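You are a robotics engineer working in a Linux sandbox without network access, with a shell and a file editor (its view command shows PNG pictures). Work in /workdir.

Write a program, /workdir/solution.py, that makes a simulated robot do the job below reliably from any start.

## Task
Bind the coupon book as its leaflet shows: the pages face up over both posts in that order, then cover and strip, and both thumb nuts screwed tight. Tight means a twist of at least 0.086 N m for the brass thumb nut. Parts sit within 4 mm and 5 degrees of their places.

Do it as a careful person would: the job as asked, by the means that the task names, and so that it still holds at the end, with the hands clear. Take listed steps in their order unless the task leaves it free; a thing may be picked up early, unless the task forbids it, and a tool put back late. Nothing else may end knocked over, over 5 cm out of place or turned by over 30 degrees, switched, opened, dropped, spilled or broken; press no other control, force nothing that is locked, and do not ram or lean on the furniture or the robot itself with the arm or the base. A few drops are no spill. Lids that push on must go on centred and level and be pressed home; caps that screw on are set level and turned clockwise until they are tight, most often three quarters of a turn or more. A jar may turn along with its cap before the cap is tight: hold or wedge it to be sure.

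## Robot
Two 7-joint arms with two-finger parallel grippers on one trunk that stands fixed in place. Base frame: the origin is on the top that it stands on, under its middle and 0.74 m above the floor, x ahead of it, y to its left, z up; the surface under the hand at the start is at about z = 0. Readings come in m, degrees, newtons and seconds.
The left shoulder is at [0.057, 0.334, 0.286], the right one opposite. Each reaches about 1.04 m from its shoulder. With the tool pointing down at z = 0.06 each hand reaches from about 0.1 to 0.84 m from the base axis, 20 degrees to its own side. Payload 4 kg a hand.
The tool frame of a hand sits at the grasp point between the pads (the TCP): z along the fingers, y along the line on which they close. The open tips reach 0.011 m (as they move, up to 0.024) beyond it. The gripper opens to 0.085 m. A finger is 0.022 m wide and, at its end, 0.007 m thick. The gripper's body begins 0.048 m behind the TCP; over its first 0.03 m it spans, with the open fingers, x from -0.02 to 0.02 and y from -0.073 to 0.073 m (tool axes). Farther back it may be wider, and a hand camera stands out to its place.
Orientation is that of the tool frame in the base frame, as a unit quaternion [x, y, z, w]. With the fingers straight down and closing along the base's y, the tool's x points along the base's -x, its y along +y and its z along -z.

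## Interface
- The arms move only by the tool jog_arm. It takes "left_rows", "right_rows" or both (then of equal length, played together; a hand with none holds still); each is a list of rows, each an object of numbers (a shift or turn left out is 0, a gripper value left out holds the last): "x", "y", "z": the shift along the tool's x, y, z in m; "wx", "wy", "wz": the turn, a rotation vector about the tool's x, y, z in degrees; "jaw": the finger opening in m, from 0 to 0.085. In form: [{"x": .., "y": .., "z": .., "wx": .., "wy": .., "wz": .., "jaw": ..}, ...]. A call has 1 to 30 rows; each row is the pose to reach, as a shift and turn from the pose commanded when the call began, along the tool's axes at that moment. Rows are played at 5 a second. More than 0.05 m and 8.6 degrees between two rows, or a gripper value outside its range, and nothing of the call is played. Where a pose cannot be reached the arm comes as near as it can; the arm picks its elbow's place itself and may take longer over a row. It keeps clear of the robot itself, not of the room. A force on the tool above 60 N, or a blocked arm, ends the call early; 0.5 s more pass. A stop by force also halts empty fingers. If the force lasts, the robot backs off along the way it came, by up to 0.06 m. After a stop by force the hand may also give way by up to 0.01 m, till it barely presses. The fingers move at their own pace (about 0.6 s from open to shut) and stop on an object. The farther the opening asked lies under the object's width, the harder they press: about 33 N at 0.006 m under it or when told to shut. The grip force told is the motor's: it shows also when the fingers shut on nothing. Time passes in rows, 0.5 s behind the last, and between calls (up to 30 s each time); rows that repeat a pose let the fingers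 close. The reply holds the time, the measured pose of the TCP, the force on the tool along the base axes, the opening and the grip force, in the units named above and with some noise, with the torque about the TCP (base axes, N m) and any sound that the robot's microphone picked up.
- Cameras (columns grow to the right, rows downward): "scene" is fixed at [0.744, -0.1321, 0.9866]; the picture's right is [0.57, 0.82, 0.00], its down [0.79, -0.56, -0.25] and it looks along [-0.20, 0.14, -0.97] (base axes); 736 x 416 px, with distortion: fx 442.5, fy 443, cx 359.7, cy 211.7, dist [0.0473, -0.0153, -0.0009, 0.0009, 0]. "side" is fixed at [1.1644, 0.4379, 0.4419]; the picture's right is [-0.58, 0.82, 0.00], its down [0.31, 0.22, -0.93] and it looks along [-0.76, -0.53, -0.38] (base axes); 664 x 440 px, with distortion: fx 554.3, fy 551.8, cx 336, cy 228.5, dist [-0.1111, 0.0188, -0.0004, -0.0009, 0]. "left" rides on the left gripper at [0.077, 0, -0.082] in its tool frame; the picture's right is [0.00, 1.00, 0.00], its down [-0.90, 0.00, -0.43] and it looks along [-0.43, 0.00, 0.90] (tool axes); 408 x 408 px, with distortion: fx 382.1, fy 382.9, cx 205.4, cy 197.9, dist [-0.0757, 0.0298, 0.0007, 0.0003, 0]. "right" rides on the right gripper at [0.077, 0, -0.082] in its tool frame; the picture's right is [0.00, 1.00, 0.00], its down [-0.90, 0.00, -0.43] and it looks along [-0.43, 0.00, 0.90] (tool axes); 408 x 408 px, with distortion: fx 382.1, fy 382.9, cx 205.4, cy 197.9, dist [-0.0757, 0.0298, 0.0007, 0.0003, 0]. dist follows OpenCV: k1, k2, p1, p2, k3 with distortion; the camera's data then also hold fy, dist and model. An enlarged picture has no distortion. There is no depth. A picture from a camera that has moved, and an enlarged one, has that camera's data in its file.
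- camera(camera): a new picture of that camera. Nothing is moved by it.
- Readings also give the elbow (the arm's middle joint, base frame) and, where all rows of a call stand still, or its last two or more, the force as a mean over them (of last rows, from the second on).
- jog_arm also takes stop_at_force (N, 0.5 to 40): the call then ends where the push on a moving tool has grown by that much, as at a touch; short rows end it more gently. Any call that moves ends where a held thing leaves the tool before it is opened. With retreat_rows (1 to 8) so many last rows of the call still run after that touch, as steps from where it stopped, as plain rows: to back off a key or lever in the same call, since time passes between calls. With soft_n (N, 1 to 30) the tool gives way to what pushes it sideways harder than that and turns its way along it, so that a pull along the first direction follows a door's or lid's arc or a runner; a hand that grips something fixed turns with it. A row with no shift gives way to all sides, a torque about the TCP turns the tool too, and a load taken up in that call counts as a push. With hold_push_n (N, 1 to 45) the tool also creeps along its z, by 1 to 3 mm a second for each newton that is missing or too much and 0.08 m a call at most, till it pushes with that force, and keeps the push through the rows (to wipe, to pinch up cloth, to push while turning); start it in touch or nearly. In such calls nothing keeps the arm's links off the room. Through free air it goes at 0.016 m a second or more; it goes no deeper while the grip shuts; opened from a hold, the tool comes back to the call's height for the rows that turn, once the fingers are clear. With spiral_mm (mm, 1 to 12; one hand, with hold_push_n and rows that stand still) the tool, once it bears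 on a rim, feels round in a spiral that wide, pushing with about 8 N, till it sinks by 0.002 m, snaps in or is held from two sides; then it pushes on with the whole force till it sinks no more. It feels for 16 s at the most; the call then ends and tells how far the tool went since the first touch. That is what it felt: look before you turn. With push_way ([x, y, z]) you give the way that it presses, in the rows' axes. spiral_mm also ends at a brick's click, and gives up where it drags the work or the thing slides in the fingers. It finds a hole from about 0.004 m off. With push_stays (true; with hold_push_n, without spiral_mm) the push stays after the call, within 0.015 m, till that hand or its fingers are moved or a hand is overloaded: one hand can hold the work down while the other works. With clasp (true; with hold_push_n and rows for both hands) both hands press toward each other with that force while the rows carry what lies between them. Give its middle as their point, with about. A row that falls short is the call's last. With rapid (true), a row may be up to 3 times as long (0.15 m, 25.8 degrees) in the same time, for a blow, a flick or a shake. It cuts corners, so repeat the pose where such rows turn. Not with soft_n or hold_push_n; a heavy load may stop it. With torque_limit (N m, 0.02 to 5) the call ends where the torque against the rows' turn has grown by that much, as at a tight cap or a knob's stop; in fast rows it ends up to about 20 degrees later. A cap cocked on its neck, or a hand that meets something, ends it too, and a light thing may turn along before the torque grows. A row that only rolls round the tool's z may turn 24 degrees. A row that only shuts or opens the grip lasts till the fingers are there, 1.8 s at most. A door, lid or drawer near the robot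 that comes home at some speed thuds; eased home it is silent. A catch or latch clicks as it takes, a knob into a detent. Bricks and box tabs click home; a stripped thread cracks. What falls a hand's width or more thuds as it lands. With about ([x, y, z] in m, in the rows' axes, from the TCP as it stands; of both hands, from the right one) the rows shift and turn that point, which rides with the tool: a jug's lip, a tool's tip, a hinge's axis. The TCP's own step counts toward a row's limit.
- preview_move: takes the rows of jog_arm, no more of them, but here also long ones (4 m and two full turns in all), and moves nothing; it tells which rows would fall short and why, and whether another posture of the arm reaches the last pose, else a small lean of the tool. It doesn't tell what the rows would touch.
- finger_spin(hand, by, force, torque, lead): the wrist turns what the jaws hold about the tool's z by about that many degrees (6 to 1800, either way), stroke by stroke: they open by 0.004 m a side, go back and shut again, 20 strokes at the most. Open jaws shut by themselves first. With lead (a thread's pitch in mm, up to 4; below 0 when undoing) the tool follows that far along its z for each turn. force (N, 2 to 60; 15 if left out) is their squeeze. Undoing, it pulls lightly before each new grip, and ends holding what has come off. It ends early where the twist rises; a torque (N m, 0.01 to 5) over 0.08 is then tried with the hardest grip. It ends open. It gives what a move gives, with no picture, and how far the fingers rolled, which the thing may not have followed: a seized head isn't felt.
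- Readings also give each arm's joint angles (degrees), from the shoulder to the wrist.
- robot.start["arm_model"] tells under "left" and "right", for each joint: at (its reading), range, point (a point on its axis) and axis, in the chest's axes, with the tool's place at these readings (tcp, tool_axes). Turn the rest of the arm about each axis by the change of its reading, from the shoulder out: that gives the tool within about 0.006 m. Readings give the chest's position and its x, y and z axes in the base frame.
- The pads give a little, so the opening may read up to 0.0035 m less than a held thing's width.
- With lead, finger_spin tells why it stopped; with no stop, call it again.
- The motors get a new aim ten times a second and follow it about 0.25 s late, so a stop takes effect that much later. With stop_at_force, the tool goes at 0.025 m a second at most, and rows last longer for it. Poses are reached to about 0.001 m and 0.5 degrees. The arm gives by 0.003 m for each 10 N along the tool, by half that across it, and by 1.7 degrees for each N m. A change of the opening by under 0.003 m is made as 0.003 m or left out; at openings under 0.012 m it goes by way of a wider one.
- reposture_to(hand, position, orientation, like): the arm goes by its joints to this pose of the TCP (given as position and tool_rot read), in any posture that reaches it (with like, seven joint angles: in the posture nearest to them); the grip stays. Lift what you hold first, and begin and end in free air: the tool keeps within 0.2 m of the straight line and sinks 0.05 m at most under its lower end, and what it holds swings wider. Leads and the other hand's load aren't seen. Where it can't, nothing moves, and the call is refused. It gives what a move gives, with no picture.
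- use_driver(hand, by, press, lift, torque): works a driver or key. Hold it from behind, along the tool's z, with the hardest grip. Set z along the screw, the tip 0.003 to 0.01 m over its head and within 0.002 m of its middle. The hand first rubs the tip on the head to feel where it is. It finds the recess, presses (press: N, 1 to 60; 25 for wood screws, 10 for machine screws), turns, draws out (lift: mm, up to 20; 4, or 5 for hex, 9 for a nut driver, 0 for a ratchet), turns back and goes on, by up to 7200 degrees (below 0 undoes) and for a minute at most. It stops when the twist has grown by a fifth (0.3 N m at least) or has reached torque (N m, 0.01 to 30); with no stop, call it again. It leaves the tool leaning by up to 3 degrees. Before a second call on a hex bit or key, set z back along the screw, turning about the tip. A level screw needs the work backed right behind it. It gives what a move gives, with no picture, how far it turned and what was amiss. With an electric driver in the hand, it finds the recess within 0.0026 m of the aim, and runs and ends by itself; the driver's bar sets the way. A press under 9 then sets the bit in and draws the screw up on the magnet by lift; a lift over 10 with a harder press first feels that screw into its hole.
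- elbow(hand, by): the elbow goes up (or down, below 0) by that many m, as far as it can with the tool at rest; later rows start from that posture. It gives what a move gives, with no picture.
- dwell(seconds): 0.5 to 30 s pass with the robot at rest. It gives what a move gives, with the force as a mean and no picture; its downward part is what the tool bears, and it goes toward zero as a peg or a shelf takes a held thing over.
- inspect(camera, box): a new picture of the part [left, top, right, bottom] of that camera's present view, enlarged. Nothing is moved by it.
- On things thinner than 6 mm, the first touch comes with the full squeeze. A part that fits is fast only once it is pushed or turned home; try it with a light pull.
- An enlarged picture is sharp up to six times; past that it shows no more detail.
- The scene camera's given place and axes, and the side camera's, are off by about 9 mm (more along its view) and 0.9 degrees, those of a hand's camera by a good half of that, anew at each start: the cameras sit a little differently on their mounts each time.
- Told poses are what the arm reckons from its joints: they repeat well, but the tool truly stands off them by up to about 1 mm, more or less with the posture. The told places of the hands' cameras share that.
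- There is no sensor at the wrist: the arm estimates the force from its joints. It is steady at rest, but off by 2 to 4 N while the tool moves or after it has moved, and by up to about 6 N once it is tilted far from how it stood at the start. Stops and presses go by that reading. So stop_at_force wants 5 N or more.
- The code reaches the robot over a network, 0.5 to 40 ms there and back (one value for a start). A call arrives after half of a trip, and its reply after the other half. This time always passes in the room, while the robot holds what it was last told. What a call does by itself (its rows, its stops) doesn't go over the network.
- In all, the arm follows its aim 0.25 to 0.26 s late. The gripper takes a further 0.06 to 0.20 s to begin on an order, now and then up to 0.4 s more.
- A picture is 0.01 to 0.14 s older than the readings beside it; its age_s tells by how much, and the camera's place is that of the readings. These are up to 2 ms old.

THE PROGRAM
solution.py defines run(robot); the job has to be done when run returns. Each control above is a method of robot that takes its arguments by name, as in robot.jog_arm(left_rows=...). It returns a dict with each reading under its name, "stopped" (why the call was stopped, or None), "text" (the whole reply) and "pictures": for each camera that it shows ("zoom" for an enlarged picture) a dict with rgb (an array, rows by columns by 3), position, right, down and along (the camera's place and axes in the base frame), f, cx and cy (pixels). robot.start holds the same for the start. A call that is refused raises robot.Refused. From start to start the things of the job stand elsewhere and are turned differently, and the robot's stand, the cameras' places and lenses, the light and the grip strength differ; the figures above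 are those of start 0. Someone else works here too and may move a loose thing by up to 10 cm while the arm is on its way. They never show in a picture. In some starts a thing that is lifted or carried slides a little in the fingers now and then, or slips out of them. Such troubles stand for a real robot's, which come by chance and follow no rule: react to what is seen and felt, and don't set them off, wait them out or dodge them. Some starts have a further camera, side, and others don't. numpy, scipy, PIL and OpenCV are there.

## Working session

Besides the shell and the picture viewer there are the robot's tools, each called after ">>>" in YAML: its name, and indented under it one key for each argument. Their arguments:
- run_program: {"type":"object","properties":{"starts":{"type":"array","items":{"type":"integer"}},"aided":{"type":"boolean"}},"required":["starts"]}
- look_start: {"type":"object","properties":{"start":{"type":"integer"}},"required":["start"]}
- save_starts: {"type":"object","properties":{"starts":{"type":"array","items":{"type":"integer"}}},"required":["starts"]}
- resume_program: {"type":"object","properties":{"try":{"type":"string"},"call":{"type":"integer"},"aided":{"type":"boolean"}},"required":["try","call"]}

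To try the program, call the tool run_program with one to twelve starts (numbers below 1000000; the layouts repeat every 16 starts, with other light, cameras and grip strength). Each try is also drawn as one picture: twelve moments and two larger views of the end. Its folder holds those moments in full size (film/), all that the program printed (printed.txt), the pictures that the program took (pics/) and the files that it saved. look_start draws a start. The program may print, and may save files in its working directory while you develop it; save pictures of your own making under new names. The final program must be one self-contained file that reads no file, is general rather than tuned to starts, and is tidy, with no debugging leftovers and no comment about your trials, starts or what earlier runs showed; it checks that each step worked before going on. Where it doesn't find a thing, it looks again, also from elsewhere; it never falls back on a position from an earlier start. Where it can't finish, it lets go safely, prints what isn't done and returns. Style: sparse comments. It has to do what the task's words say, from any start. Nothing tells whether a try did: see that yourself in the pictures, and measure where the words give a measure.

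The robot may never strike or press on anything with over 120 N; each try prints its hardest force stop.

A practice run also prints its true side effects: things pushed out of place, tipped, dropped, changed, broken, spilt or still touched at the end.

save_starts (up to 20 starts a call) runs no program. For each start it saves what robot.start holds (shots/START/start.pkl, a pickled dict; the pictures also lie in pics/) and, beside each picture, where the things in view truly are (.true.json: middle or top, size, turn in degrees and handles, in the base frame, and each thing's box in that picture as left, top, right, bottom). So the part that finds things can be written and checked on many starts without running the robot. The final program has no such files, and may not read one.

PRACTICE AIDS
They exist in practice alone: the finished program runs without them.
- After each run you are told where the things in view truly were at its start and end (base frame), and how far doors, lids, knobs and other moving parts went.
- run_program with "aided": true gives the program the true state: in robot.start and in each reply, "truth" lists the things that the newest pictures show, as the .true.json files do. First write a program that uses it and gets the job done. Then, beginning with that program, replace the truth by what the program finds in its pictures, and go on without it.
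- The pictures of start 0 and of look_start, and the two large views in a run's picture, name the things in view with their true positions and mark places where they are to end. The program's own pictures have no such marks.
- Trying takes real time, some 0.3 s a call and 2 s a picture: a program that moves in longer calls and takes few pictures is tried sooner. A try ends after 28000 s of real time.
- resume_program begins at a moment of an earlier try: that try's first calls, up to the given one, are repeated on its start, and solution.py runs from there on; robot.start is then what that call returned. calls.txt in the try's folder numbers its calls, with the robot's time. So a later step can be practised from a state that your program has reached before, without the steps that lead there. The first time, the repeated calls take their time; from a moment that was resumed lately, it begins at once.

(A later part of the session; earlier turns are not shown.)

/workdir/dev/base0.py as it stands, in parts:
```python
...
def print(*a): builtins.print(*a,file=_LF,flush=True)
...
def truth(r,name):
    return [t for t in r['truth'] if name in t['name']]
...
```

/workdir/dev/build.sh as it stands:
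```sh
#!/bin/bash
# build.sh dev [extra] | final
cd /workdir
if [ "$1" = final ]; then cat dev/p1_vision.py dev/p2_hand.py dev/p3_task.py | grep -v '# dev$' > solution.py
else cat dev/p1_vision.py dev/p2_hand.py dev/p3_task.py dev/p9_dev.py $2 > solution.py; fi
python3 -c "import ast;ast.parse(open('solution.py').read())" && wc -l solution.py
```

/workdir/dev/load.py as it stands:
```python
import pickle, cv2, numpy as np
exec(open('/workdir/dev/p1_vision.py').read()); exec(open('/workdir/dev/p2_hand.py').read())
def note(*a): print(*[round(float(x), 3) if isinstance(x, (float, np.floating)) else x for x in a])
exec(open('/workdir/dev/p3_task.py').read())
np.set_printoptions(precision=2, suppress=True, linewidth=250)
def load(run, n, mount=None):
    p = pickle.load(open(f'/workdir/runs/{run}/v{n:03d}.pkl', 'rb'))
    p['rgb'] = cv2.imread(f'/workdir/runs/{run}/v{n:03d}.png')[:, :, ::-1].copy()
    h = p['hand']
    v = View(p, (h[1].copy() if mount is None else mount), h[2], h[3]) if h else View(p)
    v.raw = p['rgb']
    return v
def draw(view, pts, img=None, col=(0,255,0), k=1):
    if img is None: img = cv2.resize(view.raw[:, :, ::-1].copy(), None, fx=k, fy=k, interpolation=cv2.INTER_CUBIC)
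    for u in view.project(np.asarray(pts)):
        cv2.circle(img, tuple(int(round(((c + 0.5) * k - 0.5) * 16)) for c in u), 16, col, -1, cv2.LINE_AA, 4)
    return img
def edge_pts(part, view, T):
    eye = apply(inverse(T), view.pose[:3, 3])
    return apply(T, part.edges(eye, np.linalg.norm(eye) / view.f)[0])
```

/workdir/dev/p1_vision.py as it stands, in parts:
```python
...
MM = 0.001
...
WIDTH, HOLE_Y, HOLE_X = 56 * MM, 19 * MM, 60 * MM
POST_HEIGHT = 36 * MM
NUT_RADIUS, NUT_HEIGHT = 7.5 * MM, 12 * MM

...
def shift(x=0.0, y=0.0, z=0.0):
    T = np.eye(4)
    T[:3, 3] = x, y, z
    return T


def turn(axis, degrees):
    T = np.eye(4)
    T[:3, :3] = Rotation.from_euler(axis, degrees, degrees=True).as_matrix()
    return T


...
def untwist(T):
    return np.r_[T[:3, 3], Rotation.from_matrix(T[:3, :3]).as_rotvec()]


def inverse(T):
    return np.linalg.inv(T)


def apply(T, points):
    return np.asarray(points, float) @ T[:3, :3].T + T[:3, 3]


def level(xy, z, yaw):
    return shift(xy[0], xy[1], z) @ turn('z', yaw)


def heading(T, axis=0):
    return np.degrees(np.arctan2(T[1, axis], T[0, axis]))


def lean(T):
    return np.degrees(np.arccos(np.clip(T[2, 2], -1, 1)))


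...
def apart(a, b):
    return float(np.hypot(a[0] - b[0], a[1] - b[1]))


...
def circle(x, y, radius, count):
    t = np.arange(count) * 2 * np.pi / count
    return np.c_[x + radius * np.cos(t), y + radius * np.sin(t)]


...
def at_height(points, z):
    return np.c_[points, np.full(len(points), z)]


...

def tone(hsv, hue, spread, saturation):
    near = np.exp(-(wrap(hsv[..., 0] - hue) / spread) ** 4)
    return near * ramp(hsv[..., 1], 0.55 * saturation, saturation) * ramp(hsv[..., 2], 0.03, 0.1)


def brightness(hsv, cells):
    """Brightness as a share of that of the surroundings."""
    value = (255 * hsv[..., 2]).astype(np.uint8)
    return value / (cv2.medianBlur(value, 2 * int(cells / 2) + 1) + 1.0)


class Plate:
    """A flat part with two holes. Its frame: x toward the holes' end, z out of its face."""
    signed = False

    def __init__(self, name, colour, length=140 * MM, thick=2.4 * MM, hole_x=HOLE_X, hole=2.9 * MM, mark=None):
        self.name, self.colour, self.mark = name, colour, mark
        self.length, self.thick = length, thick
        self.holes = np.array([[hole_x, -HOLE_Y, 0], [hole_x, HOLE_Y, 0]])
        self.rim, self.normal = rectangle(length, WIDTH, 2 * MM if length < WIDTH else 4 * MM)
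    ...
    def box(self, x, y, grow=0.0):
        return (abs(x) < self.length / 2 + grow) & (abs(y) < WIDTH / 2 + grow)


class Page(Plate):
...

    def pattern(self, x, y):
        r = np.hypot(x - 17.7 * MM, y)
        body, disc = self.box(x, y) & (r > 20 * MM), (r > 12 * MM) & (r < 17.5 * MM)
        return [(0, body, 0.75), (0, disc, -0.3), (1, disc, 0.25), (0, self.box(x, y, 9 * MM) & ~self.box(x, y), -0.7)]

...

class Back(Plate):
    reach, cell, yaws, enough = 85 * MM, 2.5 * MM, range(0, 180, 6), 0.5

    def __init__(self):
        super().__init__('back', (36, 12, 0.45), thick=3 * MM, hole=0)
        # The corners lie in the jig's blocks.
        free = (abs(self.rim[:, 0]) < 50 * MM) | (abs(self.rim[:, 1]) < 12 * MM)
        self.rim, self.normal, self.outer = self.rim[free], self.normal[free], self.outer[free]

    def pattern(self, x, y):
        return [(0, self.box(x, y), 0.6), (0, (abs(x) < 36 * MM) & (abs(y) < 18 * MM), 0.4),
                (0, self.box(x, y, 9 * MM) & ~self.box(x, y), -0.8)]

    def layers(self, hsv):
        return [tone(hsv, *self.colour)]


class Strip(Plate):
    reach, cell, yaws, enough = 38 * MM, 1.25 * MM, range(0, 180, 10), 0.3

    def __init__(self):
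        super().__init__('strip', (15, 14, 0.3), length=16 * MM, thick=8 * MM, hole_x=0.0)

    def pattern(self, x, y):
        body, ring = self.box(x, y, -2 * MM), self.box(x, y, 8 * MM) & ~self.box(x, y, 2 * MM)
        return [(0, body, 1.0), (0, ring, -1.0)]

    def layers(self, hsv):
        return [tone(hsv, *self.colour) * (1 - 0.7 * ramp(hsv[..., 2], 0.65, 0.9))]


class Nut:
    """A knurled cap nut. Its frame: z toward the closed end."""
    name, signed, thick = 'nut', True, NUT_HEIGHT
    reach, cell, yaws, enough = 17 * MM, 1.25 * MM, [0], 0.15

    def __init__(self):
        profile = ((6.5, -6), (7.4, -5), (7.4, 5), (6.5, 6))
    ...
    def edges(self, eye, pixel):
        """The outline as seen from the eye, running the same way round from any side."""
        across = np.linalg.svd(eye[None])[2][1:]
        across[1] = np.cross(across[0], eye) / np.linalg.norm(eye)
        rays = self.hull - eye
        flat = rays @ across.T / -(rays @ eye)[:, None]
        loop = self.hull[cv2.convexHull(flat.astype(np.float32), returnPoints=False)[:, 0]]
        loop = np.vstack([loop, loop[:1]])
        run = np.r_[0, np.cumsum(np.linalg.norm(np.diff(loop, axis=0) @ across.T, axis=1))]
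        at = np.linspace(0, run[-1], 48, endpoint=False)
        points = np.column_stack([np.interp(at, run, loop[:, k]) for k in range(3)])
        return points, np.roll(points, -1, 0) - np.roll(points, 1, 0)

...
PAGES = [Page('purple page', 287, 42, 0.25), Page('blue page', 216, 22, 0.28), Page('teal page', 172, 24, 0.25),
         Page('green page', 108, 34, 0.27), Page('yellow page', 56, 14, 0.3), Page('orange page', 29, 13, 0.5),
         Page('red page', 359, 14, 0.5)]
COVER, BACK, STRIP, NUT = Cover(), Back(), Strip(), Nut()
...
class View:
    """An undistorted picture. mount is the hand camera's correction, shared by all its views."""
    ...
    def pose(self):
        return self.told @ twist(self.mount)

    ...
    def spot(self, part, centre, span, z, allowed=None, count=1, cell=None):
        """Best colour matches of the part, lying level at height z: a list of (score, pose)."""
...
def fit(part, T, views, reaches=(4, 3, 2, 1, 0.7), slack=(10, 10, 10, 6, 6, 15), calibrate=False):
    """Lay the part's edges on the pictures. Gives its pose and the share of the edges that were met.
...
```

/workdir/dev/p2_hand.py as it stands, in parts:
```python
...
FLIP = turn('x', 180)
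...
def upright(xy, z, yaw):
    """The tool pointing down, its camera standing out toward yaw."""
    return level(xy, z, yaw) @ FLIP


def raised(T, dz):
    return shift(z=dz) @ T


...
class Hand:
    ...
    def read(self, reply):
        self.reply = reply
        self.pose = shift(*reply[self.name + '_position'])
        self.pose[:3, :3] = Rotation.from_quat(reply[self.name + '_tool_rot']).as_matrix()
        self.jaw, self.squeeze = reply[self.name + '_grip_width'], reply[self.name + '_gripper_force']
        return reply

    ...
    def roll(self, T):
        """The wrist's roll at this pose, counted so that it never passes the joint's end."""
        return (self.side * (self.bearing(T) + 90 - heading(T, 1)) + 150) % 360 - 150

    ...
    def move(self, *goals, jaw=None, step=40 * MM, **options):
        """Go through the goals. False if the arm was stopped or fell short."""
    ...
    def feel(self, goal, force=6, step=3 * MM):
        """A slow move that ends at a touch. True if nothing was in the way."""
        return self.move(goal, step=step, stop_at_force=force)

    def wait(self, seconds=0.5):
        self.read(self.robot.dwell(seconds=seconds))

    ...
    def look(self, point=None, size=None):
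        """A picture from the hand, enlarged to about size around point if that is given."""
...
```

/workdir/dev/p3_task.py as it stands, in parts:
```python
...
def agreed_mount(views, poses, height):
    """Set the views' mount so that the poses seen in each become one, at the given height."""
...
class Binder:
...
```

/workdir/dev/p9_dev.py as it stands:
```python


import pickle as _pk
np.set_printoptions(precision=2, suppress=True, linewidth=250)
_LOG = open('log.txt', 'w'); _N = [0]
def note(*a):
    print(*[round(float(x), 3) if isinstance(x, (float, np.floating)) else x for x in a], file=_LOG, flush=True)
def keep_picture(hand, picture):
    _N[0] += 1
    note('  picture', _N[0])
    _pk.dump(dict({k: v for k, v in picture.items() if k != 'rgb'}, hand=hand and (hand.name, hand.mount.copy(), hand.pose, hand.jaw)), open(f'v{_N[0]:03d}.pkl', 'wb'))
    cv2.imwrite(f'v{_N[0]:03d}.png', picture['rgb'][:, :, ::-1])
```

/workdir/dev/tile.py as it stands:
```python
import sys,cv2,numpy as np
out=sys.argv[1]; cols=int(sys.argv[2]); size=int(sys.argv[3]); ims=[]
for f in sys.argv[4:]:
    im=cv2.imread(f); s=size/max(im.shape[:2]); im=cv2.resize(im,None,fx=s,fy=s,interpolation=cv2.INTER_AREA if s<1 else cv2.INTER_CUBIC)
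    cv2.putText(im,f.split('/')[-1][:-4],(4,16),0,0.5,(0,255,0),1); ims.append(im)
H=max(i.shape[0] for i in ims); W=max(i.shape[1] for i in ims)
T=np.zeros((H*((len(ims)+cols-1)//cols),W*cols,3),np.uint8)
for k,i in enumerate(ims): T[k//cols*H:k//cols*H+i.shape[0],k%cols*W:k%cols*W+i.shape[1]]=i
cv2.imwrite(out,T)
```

```bash
cd /workdir; cat > dev/x_resume.py <<'E'

def resumed(robot):
    if 'left' not in robot.start.get('pictures', {}) or 'scene' not in robot.start.get('pictures', {}):
        robot.start['pictures'] = {c: robot.camera(camera=c)['pictures'][c] for c in ('left', 'right', 'scene')}
    b = Binder(robot)
    for h in b.hands:
        h.parked = apart(h.pose[:2, 3], h.rest[:2, 3]) < 0.01
    return b
E
cat > dev/x1.py <<'E'

def run(robot):
    b = resumed(robot); h = b.hands[0]
    b.book = book = level((0.44, 0.1), 0.0105, 180)
    tip = apply(book, [0.06, 0.019, 0.025]); mid = apply(book, [0.06, 0, 0.025])
    h.mount[:] = 0
    G = upright(apply(book, [0.045, 0, 0]), 0.075, 180)
    h.move(G); h.look(mid, 0.07); h.look(tip, 0.04); h.look()
    G2 = upright(apply(book, [0.06, 0, 0]), 0.065, 180) @ turn('y', -30)
    h.move(G2); h.look(mid, 0.07); h.look(tip, 0.04)
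    h.move(G)
    def rep(tag):
        miss = untwist(inverse(h.pose) @ h.aim)
        note(tag, miss[:3] * 1000, np.degrees(miss[3:]), h.reply['left_force'])
    for d in ((0, 0, -10), (2, 0, 0), (0, 2, 0), (0.5, 0, 0), (0, -0.5, 0), (0, 0, -2), (-10, 5, 10)):
        h.move(shift(*np.array(d) * MM) @ h.aim)
        for i in range(4):
            h.wait(0.5); rep('   dwell')
    for i in range(8):
        h.feel(raised(h.aim, -1 * MM), 6, 0.5 * MM); 
E
dev/build.sh dev "dev/x_resume.py dev/x1.py"
```

```text
1200 solution.py
```

>>> resume_program:
  try: "006_start9"
  call: 41

```text
start 9: the program ran to its end; ended at 150 s after 59 calls; force stops 0; side effects: none; picture: runs/007_start9/film.png
truly, at the start (base frame, m): purple coupon page middle [0.389, 0.225, 0.019], turned 88.0 degrees; blue coupon page middle [0.555, -0.12, 0.019], turned 93.0 degrees; teal coupon page middle [0.556, 0.32, 0.019], turned 92.0 degrees; green coupon page middle [0.388, -0.025, 0.019], turned 87.0 degrees; yellow coupon page middle [0.556, 0.225, 0.019], turned 87.0 degrees; orange coupon page middle [0.388, -0.12, 0.019], turned 92.0 degrees; red coupon page middle [0.389, 0.32, 0.019], turned 93.0 degrees; cream heart cover middle [0.552, -0.025, 0.02], turned 92.0 degrees; walnut binding strip middle [0.56, 0.159, 0.013], turned -25.0 degrees; brass thumb nut middle [0.573, 0.108, 0.015], turned 1.0 degrees; brass thumb nut middle [0.532, 0.054, 0.015], turned -99.0 degrees; coupon book leaflet middle [0.156, 0.03, 0.133], turned 90.0 degrees; coupon book back middle [0.44, 0.1, 0.027], turned 90.0 degrees; coupon book board middle [0.47, 0.1, 0.009], turned 90.0 degrees
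truly, at the end (base frame, m): purple coupon page middle [0.389, 0.225, 0.019], turned 88.0 degrees; blue coupon page middle [0.555, -0.12, 0.019], turned 93.0 degrees; teal coupon page middle [0.556, 0.32, 0.019], turned 92.0 degrees; green coupon page middle [0.388, -0.025, 0.019], turned 87.0 degrees; yellow coupon page middle [0.556, 0.225, 0.019], turned 87.0 degrees; orange coupon page middle [0.388, -0.12, 0.019], turned 92.0 degrees; red coupon page middle [0.389, 0.32, 0.019], turned 93.0 degrees; cream heart cover middle [0.552, -0.025, 0.02], turned 92.0 degrees; walnut binding strip middle [0.56, 0.159, 0.013], turned -25.0 degrees; brass thumb nut middle [0.573, 0.108, 0.015], turned 1.0 degrees; brass thumb nut middle [0.532, 0.054, 0.015], turned -99.0 degrees; coupon book back middle [0.44, 0.1, 0.027], turned 90.0 degrees; coupon book board middle [0.47, 0.1, 0.009], turned 90.0 degrees; coupon book leaflet middle [0.156, 0.03, 0.133], turned 90.0 degrees
```

```bash
cd /workdir; cut -c1-135 runs/007_start9/log.txt; python3 dev/tile.py /tmp/a.png 3 500 runs/007_start9/v00[1-5].png; python3 -c "
import cv2
for i in range(1,6): print(cv2.imread(f'/workdir/runs/007_start9/v00{i}.png').shape)"
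```

```text
  move left [395. 100.  75.] miss [-0.4 -0.1 -0.1] [0.11 0.34 0.23] F [0.1, 0.3, 0.1] jaw 0.085 0.1 q [   4.   42.  -46.  112. -137.  -
  picture 1
  picture 2
  picture 3
  move left [380. 100.  65.] miss [-0.07  0.3   0.27] [ 0.11  0.02 -0.03] F [-1.1, 0.9, 0.6] jaw 0.085 0.1 q [  41.   34.  -18.  136.  
  picture 4
  picture 5
  move left [395. 100.  75.] miss [-0.4  0.9  0.8] [0.11 0.11 0.  ] F [0.1, 0.9, 0.8] jaw 0.085 0.0 q [   4.   42.  -46.  111. -138.  -
  move left [395. 100.  65.] miss [-0.3  0.7 -0.1] [0.23 0.11 0.11] F [0.6, 0.3, 0.6] jaw 0.085 0.0 q [   5.   43.  -45.  112. -136.  -
   dwell [-0.3  0.7  0.2] [0.23 0.11 0.  ] [0.6, 0.2, 0.6]
   dwell [-0.3  0.7  0.1] [0.23 0.11 0.  ] [0.6, 0.1, 0.5]
   dwell [-0.3  0.7  0.1] [0.23 0.11 0.  ] [0.6, 0.3, 0.7]
   dwell [-0.3  0.7  0.1] [0.23 0.11 0.  ] [0.6, 0.2, 0.7]
  move left [397. 100.  65.] miss [-0.1  0.1  0. ] [0.23 0.11 0.  ] F [-1.1, 0.4, -0.6] jaw 0.085 0.1 q [   5.   43.  -45.  112. -136. 
   dwell [-0.1  0.1  0.1] [0.23 0.11 0.  ] [-1.2, 0.5, -0.5]
   dwell [-0.1  0.1  0.1] [0.23 0.11 0.  ] [-1.1, 0.5, -0.6]
   dwell [-0.1  0.1  0.1] [0.23 0.11 0.  ] [-1.2, 0.5, -0.6]
   dwell [-0.1  0.1  0.1] [0.23 0.11 0.  ] [-1.2, 0.5, -0.5]
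  move left [397. 102.  65.] miss [-0.5   0.8   0.01] [0.23 0.23 0.  ] F [0.0, 1.0, 0.3] jaw 0.085 0.0 q [   4.   43.  -45.  112. -136.
   dwell [-0.5  0.7 -0.1] [0.23 0.11 0.  ] [0.0, 0.9, 0.2]
   dwell [-0.5  0.7 -0.1] [0.23 0.11 0.  ] [0.0, 0.9, 0.3]
   dwell [-0.5  0.7 -0.1] [0.23 0.11 0.  ] [0.0, 0.8, 0.2]
   dwell [-0.5  0.7 -0.1] [0.23 0.11 0.  ] [0.0, 0.9, 0.2]
  move left [397.5 102.   65. ] miss [-0.3  0.8 -0.2] [0.23 0.11 0.  ] F [-0.4, 0.5, 0.3] jaw 0.085 0.1 q [   4.   43.  -45.  112. -136
   dwell [-0.3  0.8 -0.2] [0.23 0.11 0.  ] [-0.5, 0.5, 0.2]
   dwell [-0.2  0.8 -0.2] [0.23 0.11 0.  ] [-0.5, 0.5, 0.3]
   dwell [-0.3  0.8 -0.2] [0.23 0.11 0.  ] [-0.5, 0.5, 0.4]
   dwell [-0.3  0.8 -0.2] [0.23 0.11 0.  ] [-0.5, 0.5, 0.3]
  move left [397.5 101.5  65. ] miss [-0.3  0.3 -0.2] [0.23 0.11 0.  ] F [-0.5, 0.5, 0.3] jaw 0.085 0.3 q [   4.   43.  -45.  112. -136
   dwell [-0.3  0.3 -0.2] [0.23 0.11 0.  ] [-0.4, 0.5, 0.2]
   dwell [-0.3  0.3 -0.2] [0.23 0.11 0.  ] [-0.5, 0.4, 0.2]
   dwell [-0.3  0.3 -0.2] [0.23 0.11 0.  ] [-0.5, 0.4, 0.2]
   dwell [-0.2  0.4 -0.2] [0.23 0.11 0.  ] [-0.5, 0.4, 0.3]
  move left [397.5 101.5  63. ] miss [-0.3  0.4  0.7] [0.23 0.11 0.  ] F [-0.3, 1.1, 0.9] jaw 0.085 0.0 q [   4.   43.  -45.  112. -136
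   dwell [-0.2  0.3  0.9] [0.23 0.11 0.  ] [-0.2, 1.0, 0.9]
   dwell [-0.3  0.3  0.8] [0.23 0.11 0.  ] [-0.1, 1.0, 1.1]
   dwell [-0.3  0.3  0.8] [0.23 0.11 0.  ] [-0.2, 1.0, 0.8]
   dwell [-0.2  0.3  0.8] [0.23 0.11 0.  ] [-0.2, 1.0, 0.9]
  move left [387.5 106.5  73. ] miss [-0.4  0.6  0.7] [0.23 0.23 0.  ] F [1.3, -0.8, -0.5] jaw 0.085 0.0 q [   4.   41.  -46.  113. -13
   dwell [-0.3  0.7  0.3] [0.23 0.11 0.  ] [1.3, -0.9, -0.5]
   dwell [-0.3  0.7  0.4] [0.23 0.11 0.  ] [1.4, -0.9, -0.6]
   dwell [-0.3  0.7  0.3] [0.23 0.11 0.  ] [1.3, -0.9, -0.6]
   dwell [-0.3  0.7  0.3] [0.23 0.11 0.  ] [1.3, -1.0, -0.6]
  move left [387.5 106.5  72. ] miss [-0.5  0.6  0.2] [0.23 0.11 0.  ] F [0.8, -1.1, -0.7] jaw 0.085 0.1 q [   4.   41.  -46.  113. -13
  move left [387.5 106.5  71. ] miss [-0.6  0.5  0.3] [0.23 0.11 0.  ] F [-0.2, -0.3, -0.2] jaw 0.085 0.1 q [   4.   41.  -46.  113. -1
  move left [387.5 106.5  70. ] miss [-0.3  0.5  0.3] [0.23 0.11 0.  ] F [-0.1, -0.5, 0.6] jaw 0.085 0.0 q [   4.   41.  -45.  114. -13
  move left [387.5 106.5  69. ] miss [-0.4  0.4  0.3] [0.23 0.11 0.  ] F [0.3, 1.3, 0.0] jaw 0.085 0.1 q [   4.   42.  -45.  114. -137.
  move left [387.5 106.5  68. ] miss [-0.5  0.5  0.2] [0.23 0.11 0.  ] F [0.6, 1.2, 1.5] jaw 0.085 0.0 q [   4.   42.  -45.  114. -136.
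  move left [387.5 106.5  67. ] miss [-0.4  0.5  0.1] [0.23 0.11 0.  ] F [0.5, 0.3, 1.6] jaw 0.085 0.0 q [   4.   42.  -45.  114. -136.
  move left [387.5 106.5  66. ] miss [-0.4  0.5  0.4] [0.23 0.11 0.  ] F [1.0, 0.6, 1.0] jaw 0.085 0.1 q [   4.   42.  -45.  114. -136.
  move left [387.5 106.5  65. ] miss [-0.6  0.3  0.4] [0.23 0.11 0.  ] F [1.2, 0.7, 1.1] jaw 0.085 0.2 q [   4.   42.  -45.  114. -136.
(408, 408, 3)
(408, 408, 3)
(408, 408, 3)
(408, 408, 3)
(408, 408, 3)
```

View /tmp/a.png

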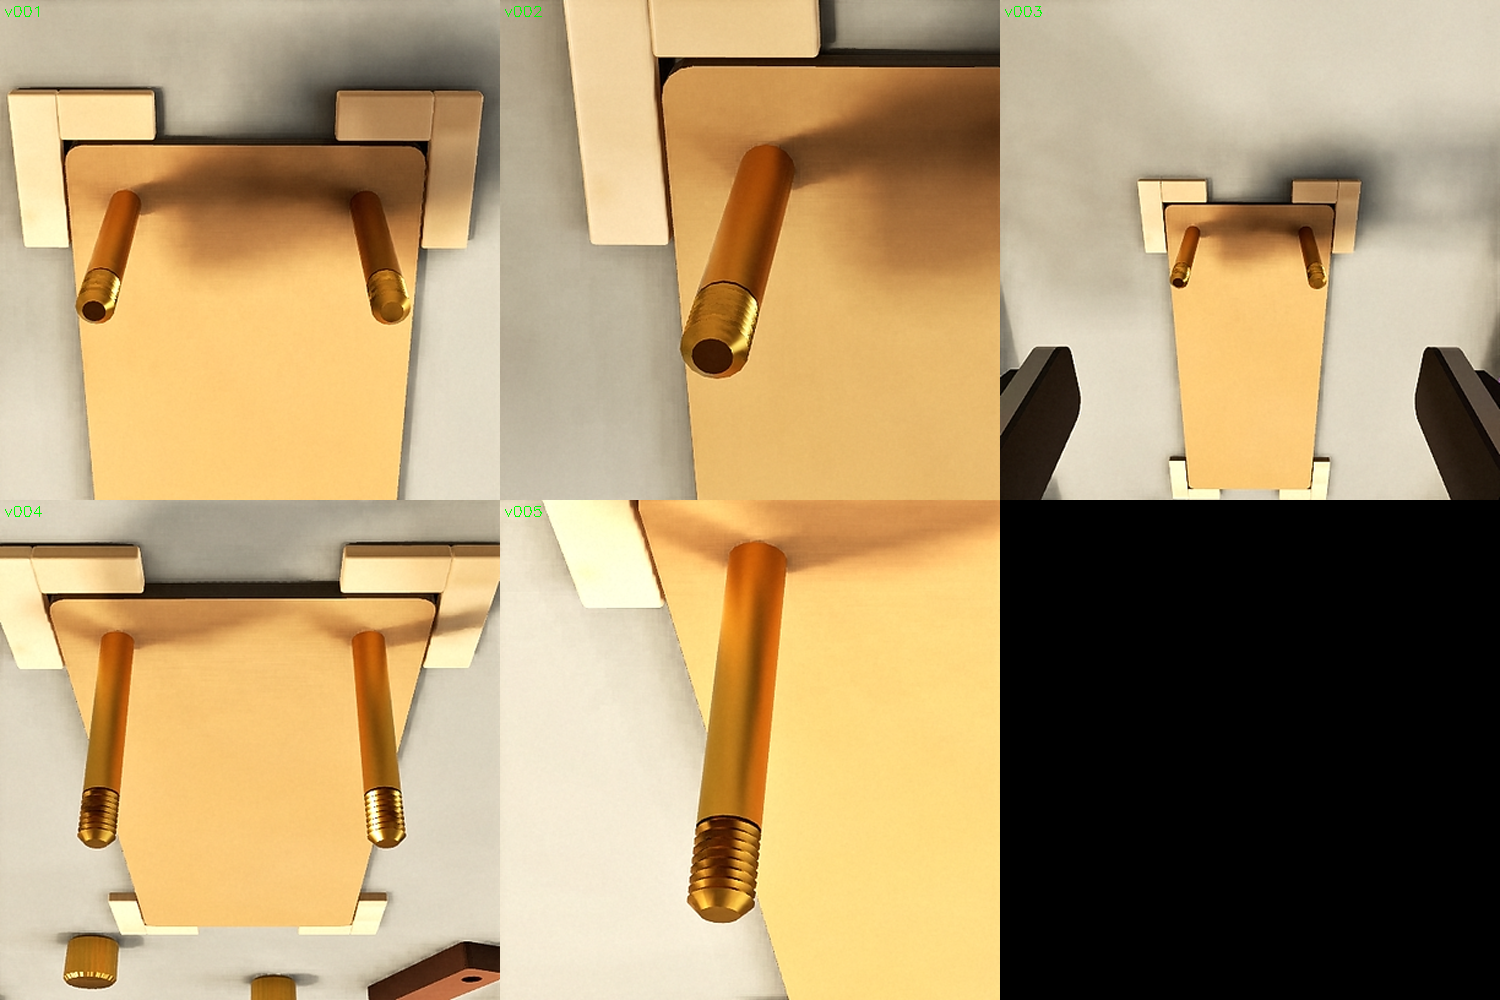

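```bash
cd /workdir; python3 - <<'E'
import re
s=open('dev/p1_vision.py').read()
old=s[s.index("class Back(Plate):"):s.index("class Strip(Plate):")]
new='''class Back(Plate):
    reach, cell, yaws, enough = 85 * MM, 2.5 * MM, range(0, 180, 6), 0.5

    def __init__(self):
        super().__init__('back', (36, 12, 0.45), thick=3 * MM, hole=0)
        # The corners lie in the jig's blocks.
        free = (abs(self.rim[:, 0]) < 50 * MM) | (abs(self.rim[:, 1]) < 12 * MM)
        self.rim, self.normal = self.rim[free], self.normal[free]

    def edges(self, eye, pixel):
        return at_height(self.rim, self.thick / 2), at_height(self.normal[:, ::-1] * [-1, 1], 0)

    def pattern(self, x, y):
        return [(0, self.box(x, y), 0.6), (0, (abs(x) < 36 * MM) & (abs(y) < 18 * MM), 0.4),
                (0, self.box(x, y, 9 * MM) & ~self.box(x, y), -0.8)]

    def layers(self, hsv):
        return [tone(hsv, *self.colour)]


class Posts(Back):
    """The back's two posts, as far as they stand out of a stack of this thickness."""

    def __init__(self, stack=0.0):
        super().__init__()
        self.bare, top = stack == 0, POST_HEIGHT - self.thick / 2
        profile = ((POST_RADIUS, self.thick / 2 + stack), (POST_RADIUS, top - POST_TAPER), (POST_FLAT, top))
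        self.hulls = [np.vstack([at_height(circle(x, y, r, 24), z) for r, z in profile]) for x, y, _ in self.holes]

    def edges(self, eye, pixel):
        pairs = [outline(hull, eye, 40) for hull in self.hulls]
        pairs += [(hull[-24::2], np.roll(hull[-24::2], -1, 0) - np.roll(hull[-24::2], 1, 0)) for hull in self.hulls]
        pairs += [super().edges(eye, pixel)] * self.bare
        return np.vstack([points for points, _ in pairs]), np.vstack([tangents for _, tangents in pairs])


'''
s=s.replace(old,new)
old=s[s.index('        """The outline as seen from the eye, running the same way round from any side."""'):s.index("    def pattern(self, x, y):\n        r = np.hypot(x, y)")]
s=s.replace(old,"        return outline(self.hull, eye, 48)\n\n")
s=s.replace('''def tone(hsv,''','''def outline(hull, eye, count):
    """Points and tangents of a convex body's outline, running the same way round from any side."""
    sight = eye - hull.mean(0)
    across = np.linalg.svd(sight[None])[2][1:]
    across[1] = np.cross(across[0], sight) / np.linalg.norm(sight)
    rays = hull - eye
    flat = rays @ across.T / -(rays @ sight)[:, None]
    loop = hull[cv2.convexHull(flat.astype(np.float32), returnPoints=False)[:, 0]]
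    loop = np.vstack([loop, loop[:1]])
    run = np.r_[0, np.cumsum(np.linalg.norm(np.diff(loop, axis=0) @ across.T, axis=1))]
    at = np.linspace(0, run[-1], count, endpoint=False)
    points = np.column_stack([np.interp(at, run, loop[:, k]) for k in range(3)])
    return points, np.roll(points, -1, 0) - np.roll(points, 1, 0)


def tone(hsv,''')
s=s.replace("POST_HEIGHT = 36 * MM\n","POST_HEIGHT, POST_RADIUS, POST_TAPER, POST_FLAT = 36 * MM, 2.5 * MM, 1.5 * MM, 1.5 * MM\n")
old=s[s.index("def brightness("):s.index("class Plate:")]
s=s.replace(old,"")
open('dev/p1_vision.py','w').write(s)
E
cat > /tmp/t.py <<'E'
exec(open('/workdir/dev/load.py').read())
m = np.zeros(6)
views=[load('006_start9', n, m) for n in (7,8,9,10,11)]
book = level((0.44, 0.1), 0.0105, 180)
poses=[]
for v in views:
    T = v.spot(BACK, book[:2,3], 0.07, 0.0105)[0][1]
    T = T @ turn('z', 180 * (T[:2, 0] @ book[:2, 0] < 0))
    T, met = fit(BACK, T, [v], reaches=(6, 5, 4, 3, 2, 1.5), slack=(10,10,10,1,1,15))
    print(T[:3,3]*1000, heading(T), lean(T), met, end=' | ')
    T, met = fit(Posts(), T, [v], reaches=(1.5, 1.5, 1, 0.7, 0.7), slack=(3,3,3,2,2,2))
    print(T[:3,3]*1000, heading(T), lean(T), met); poses.append(T)
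T = agreed_mount(views, poses, 0.0105); print(m[:3]*1000, np.degrees(m[3:]), T[:3,3]*1000)
T, met = fit(Posts(), T, views, reaches=(1.5, 1, 0.7, 0.7, 0.5), slack=(5, 5, 0.05, 0.1, 0.1, 5), calibrate=True)
print(m[:3]*1000, np.degrees(m[3:]), T[:3,3]*1000, met)
vs=[load('007_start9', n, m) for n in (1,2,3,4,5)]
for grp in ((0,1,2),(3,4)):
    P, met = fit(Posts(), T, [vs[i] for i in grp], reaches=(1.5, 1, 0.7, 0.5,0.4,0.3), slack=(3,3,3,2,2,2))
    print(P[:3,3]*1000, heading(P), lean(P), met)
    for i in grp: cv2.imwrite(f'/tmp/o{i}.png', draw(vs[i], edge_pts(Posts(), vs[i], P), k=2))
E
python3 /tmp/t.py;  python3 dev/tile.py /tmp/a.png 2 800 /tmp/o0.png /tmp/o1.png /tmp/o3.png /tmp/o4.png
```

```text
[440.91  99.33  15.4 ] -179.9019194440023 0.04244160346226331 0.9498756335376473 | [440.77  99.32  15.77] -179.93023079257907 0.1466542359189303 0.8164214173084954
[439.57  98.85  15.11] 179.98078374284148 0.09336745474865064 0.8912911414104274 | [438.92  99.25  16.15] -179.8980107356287 0.6128964862765348 0.8675997139172801
[441.   101.05  15.85] -179.9326142998157 0.34659079190356806 0.9710088949840895 | [441.02 101.02  15.94] -179.95736343968446 0.4313775320982543 0.8484969919507469
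[442.3   99.61  15.73] -179.83879918682237 0.43784138076135265 0.7885089150990772 | [442.23  99.63  15.59] -179.73214881325987 1.2536121370255844 0.46809659238874823
[447.58  99.23  16.21] -179.89256590089852 0.2289576723306181 0.809460341499668 | [447.57  99.23  16.21] -179.90766341834592 0.5797208278409071 0.40332668082850776
[-0.36 -5.7   4.31] [-0.7   0.43 -1.03] [440.07 100.29  10.5 ]
[ 1.97 -3.42  4.83] [-0.05 -0.27  0.08] [439.88 100.34  10.5 ] 0.8099103240357002
[439.62 100.3   10.17] 179.83944243362484 0.3998276554456443 0.883617492423583
[440.14 100.61  10.48] 179.97222837175738 0.12494352385061612 0.8884065650446032
```

View /tmp/a.png

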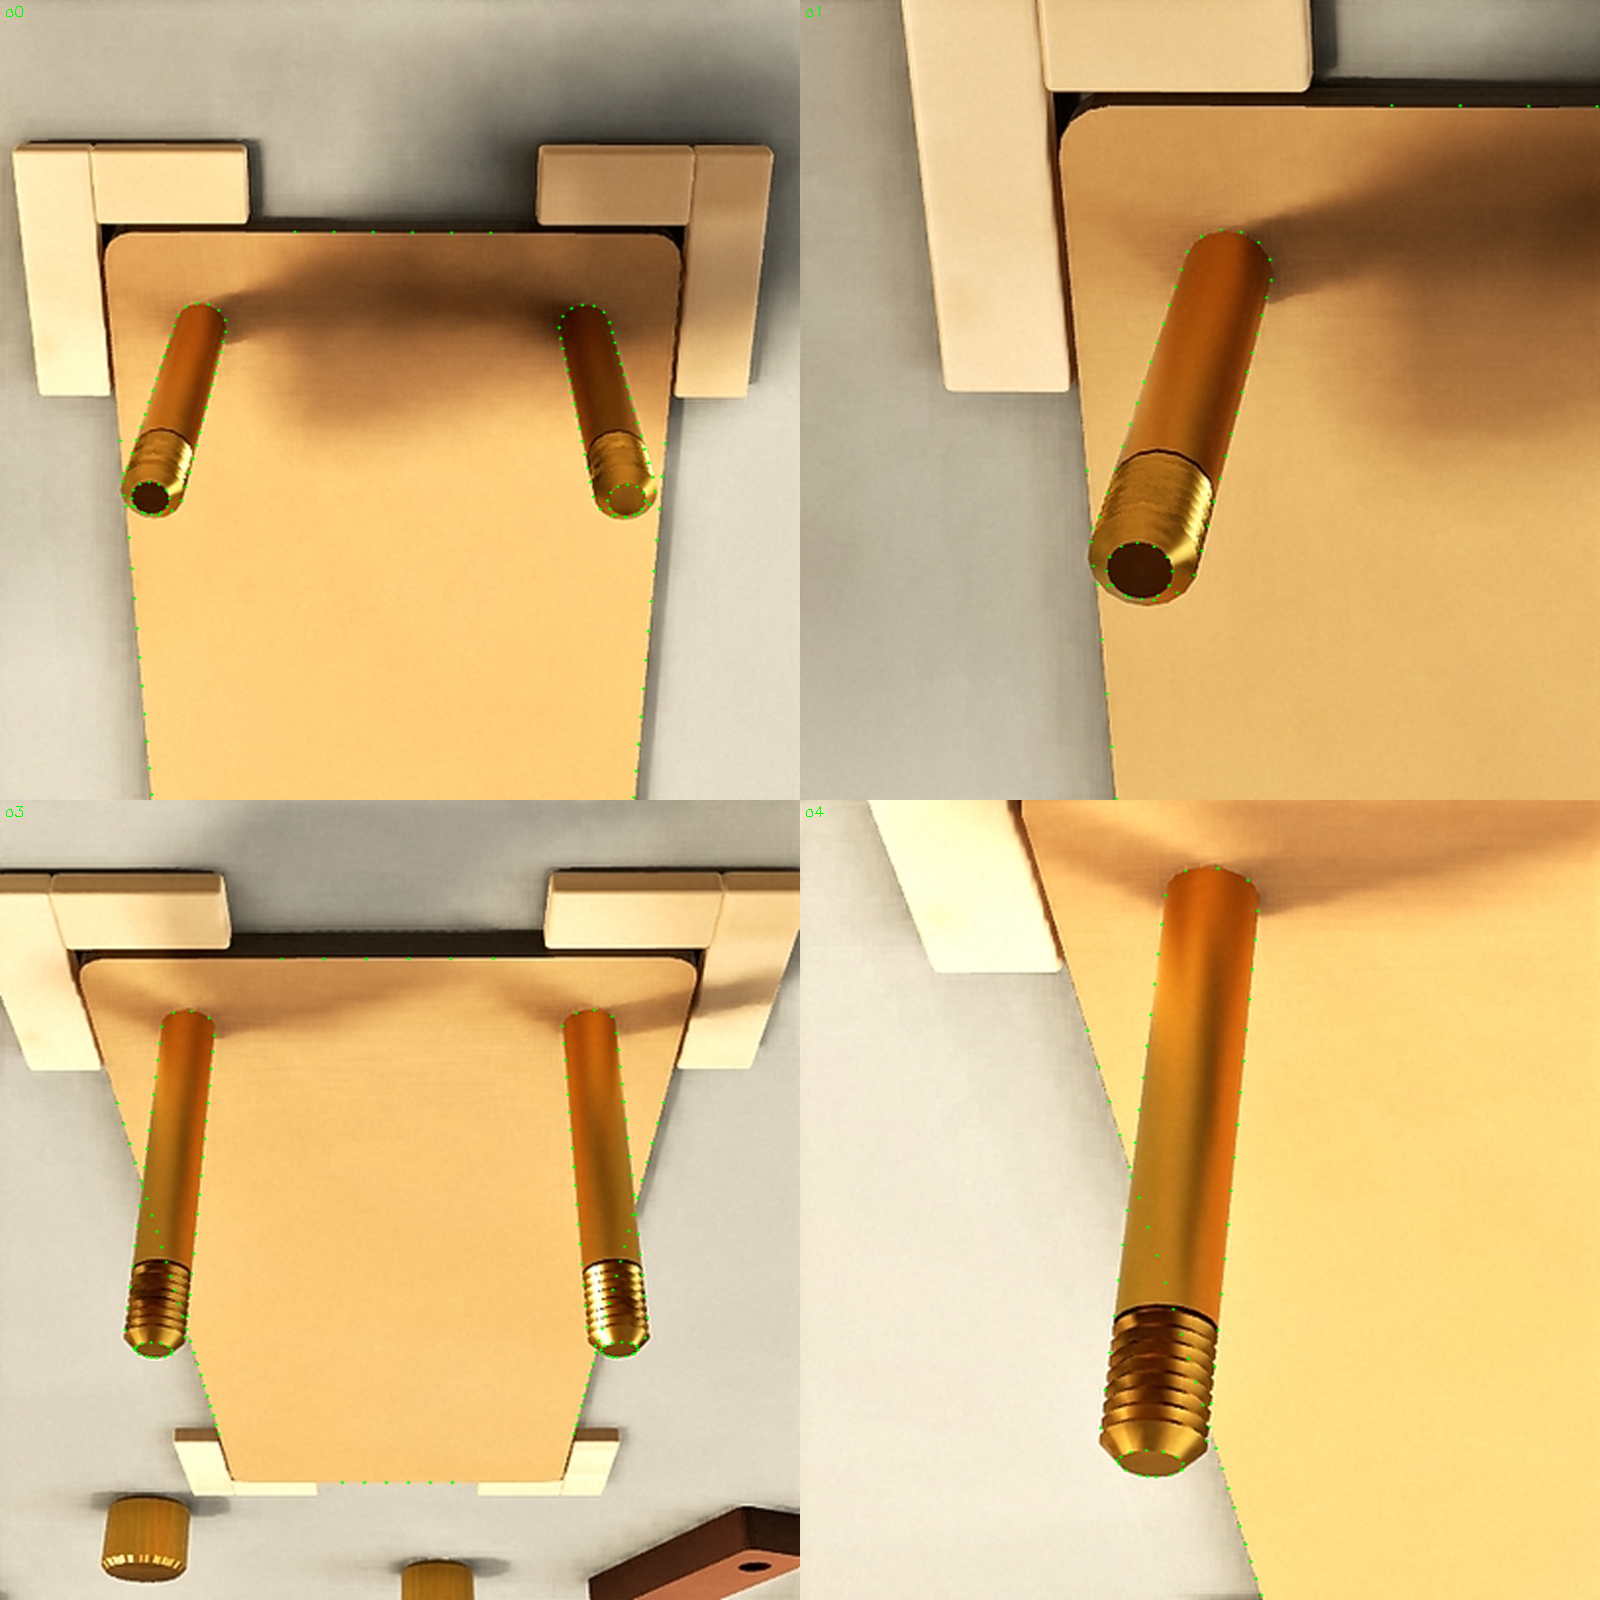

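```bash
cd /workdir; sed -i 's/= 36 \* MM, 2.5 \* MM, 1.5 \* MM, 1.5 \* MM/= 36 * MM, 2.5 * MM, 1.2 * MM, 1.5 * MM/' dev/p1_vision.py
cat >> dev/load.py <<'E'
def load5(start, name, mount):
    from scipy.spatial.transform import Rotation
    p = pickle.load(open(f'/workdir/runs/005_start{start}/{name}.pkl', 'rb'))
    t = p.get('tool'); tool = None
    if t:
        tool = shift(*t[0]); tool[:3, :3] = t[1]
    v = View(p, mount, tool, t[2] if t else None); v.raw = p['rgb']
    return v
E
cat > /tmp/t.py <<'E'
exec(open('/workdir/dev/load.py').read())
import time
def fit_back(view, guess):
    best, most = guess, 0
    for x in (0, -4, 4, -8, 8):
        T, _ = fit(BACK, guess @ shift(x * MM), [view], reaches=(5, 4, 3, 2, 1.5), slack=(5, 10, 10, 1, 1, 15))
        T, met = fit(Posts(), T, [view], reaches=(1.5, 1.5, 1, 0.7, 0.7), slack=(3, 3, 3, 2, 2, 2))
        if met > most: best, most = T, met
        if most > 0.75: break
    return best, most, x
def cal(views, book):
    poses=[]; m=views[0].mount
    for v in views:
        T = v.spot(BACK, book[:2,3], 0.07, 0.0105)[0][1]
        T = T @ turn('z', 180 * (T[:2, 0] @ book[:2, 0] < 0))
        T, met, x = fit_back(v, T)
        print('   ', T[:3,3]*1000, round(heading(T),2), round(lean(T),2), round(met,2), x); poses.append(T)
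    T = agreed_mount(views, poses, 0.0105); print(m[:3]*1000, np.degrees(m[3:]), T[:3,3]*1000)
    T, met = fit(Posts(), T, views, reaches=(1.5, 1, 0.7, 0.7, 0.5), slack=(5, 5, 0.05, 0.1, 0.1, 5), calibrate=True)
    print(m[:3]*1000, np.degrees(m[3:]), T[:3,3]*1000, round(met,2), 'truth', book[:2,3])
    return m
book = level((0.44, 0.1), 0.0105, 180)
m=np.zeros(6); cal([load('006_start9', n, m) for n in (2,3,4,5,6)], book)
m=np.zeros(6); cal([load('006_start9', n, m) for n in (7,8,9,10,11)], book)
v=load('006_start9', 13, m)
T,met=fit(PAGES[0], v.tool@shift(-0.0074,0,0.013)@FLIP, [v], reaches=(3,2,1.5,1,.7,.5), slack=(6,4,6,3,8,3))
print('held', (inverse(v.tool)@T)[:3,3]*1000, np.degrees(untwist(inverse(v.tool)@T@FLIP)[3:]), met)
for s in (15,10,5,4):
    tr=pickle.load(open(f'/workdir/runs/005_start{s}/truth.pkl','rb'))
    b=[t for t in tr if 'book back' in t['name']][0]
    book=level(b['centre'],0.0105,b['yaw']+90)
    for h in ('left','right'):
        m=np.zeros(6); print(s,h); cal([load5(s,f'back_{h}_{i}',m) for i in range(4)], book)
E
python3 /tmp/t.py
```

```text
    [439.14  99.32   9.26] 179.66 0.45 0.79 0
    [440.94  98.96   9.23] 179.56 0.74 0.81 0
    [439.18 100.98   9.82] 179.62 0.58 0.85 0
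    [439.37  99.22   9.4 ] 179.64 0.64 0.87 0
    [439.35  99.3    9.46] 179.6 0.56 0.86 0
[ 0.6   0.36 -0.58] [-0.3   0.09 -0.08] [440.26 100.14  10.5 ]
[ 0.39  0.31 -0.76] [-0.3   0.15 -0.19] [440.2 100.1  10.5] 0.8 truth [0.44 0.1 ]
    [440.77  99.32  15.76] -179.93 0.14 0.83 0
    [438.94  99.24  16.12] -179.94 0.52 0.87 4
    [441.01 101.02  15.93] -179.97 0.44 0.84 0
    [440.61  99.47  16.37] -179.88 0.18 0.88 4
    [440.67  99.2   16.46] -179.91 0.3 0.89 4
[ 1.51 -3.3   4.65] [-0.03 -0.14 -0.01] [439.81 100.31  10.5 ]
[ 1.96 -3.43  4.83] [-0.05 -0.27  0.08] [439.88 100.34  10.5 ] 0.82 truth [0.44 0.1 ]
held [-8.81  0.45 12.81] [-0.86  0.38  0.75] 0.836601844860509
15 left
    [440.11 100.65   3.02] -179.81 0.21 0.81 0
    [440.41 101.04   3.06] -179.79 0.23 0.83 0
    [423.06 100.86   3.6 ] -179.73 0.57 0.32 8
    [422.37 101.     3.42] -179.72 0.9 0.32 8
[-0.33  3.09 -7.33] [ 0.47 -0.05  0.2 ] [429.74 100.35  10.5 ]
[-0.63  2.88 -6.54] [-0.13  0.16  0.27] [431.97 100.81  10.5 ] 0.35 truth [0.44 0.1 ]
15 right
    [437.89 103.48   4.4 ] -179.6 0.49 0.8 -4
    [438.39 104.05   4.57] -179.6 0.49 0.8 0
    [424.52 104.04   4.77] -179.56 0.28 0.32 8
    [438.89 104.61   4.97] -179.5 1.73 0.62 8
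[-0.04  2.09 -5.  ] [-0.21  0.02  0.64] [438.57 103.9   10.5 ]
[ 0.41  2.11 -4.48] [-0.47  0.11  0.68] [439.63 104.58  10.5 ] 0.8 truth [0.44 0.1 ]
10 left
    [450.14  45.39  12.93] 134.95 0.45 0.72 8
    [450.59  45.    13.37] 134.93 0.61 0.75 8
    [446.39  49.66  13.49] 135.27 1.2 0.31 8
    [438.38  57.13  13.02] 134.76 0.59 0.38 8
[ 0.01 -0.89  1.9 ] [ 0.37  0.05 -0.07] [447.35  48.56  10.5 ]
[-0.23 -1.4   1.92] [-0.04  0.18 -0.01] [447.66  48.45  10.5 ] 0.32 truth [0.45 0.04]
10 right
    [452.27  38.14  17.4 ] 135.16 0.86 0.78 0
    [452.32  38.8   18.07] 135.21 0.79 0.83 8Traceback (most recent call last):
  File "/tmp/t.py", line 33, in <module>
    m=np.zeros(6); print(s,h); cal([load5(s,f'back_{h}_{i}',m) for i in range(4)], book)
                               ~~~^^^^^^^^^^^^^^^^^^^^^^^^^^^^^^^^^^^^^^^^^^^^^^^^^^^^^^
  File "/tmp/t.py", line 14, in cal
    T = v.spot(BACK, book[:2,3], 0.07, 0.0105)[0][1]
        ~~~~~~~~~~~~~~~~~~~~~~~~~~~~~~~~~~~~~~^^^
IndexError: list index out of range
```

```bash
cd /workdir; python3 dev/tile.py /tmp/a.png 4 330 runs/005_start15/back_left_?.png runs/005_start10/back_left_?.png runs/005_start10/back_right_?.png runs/006_start9/v019.png runs/006_start9/v020.png runs/006_start9/film/*1[01]*
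```

```text
(no output)
```

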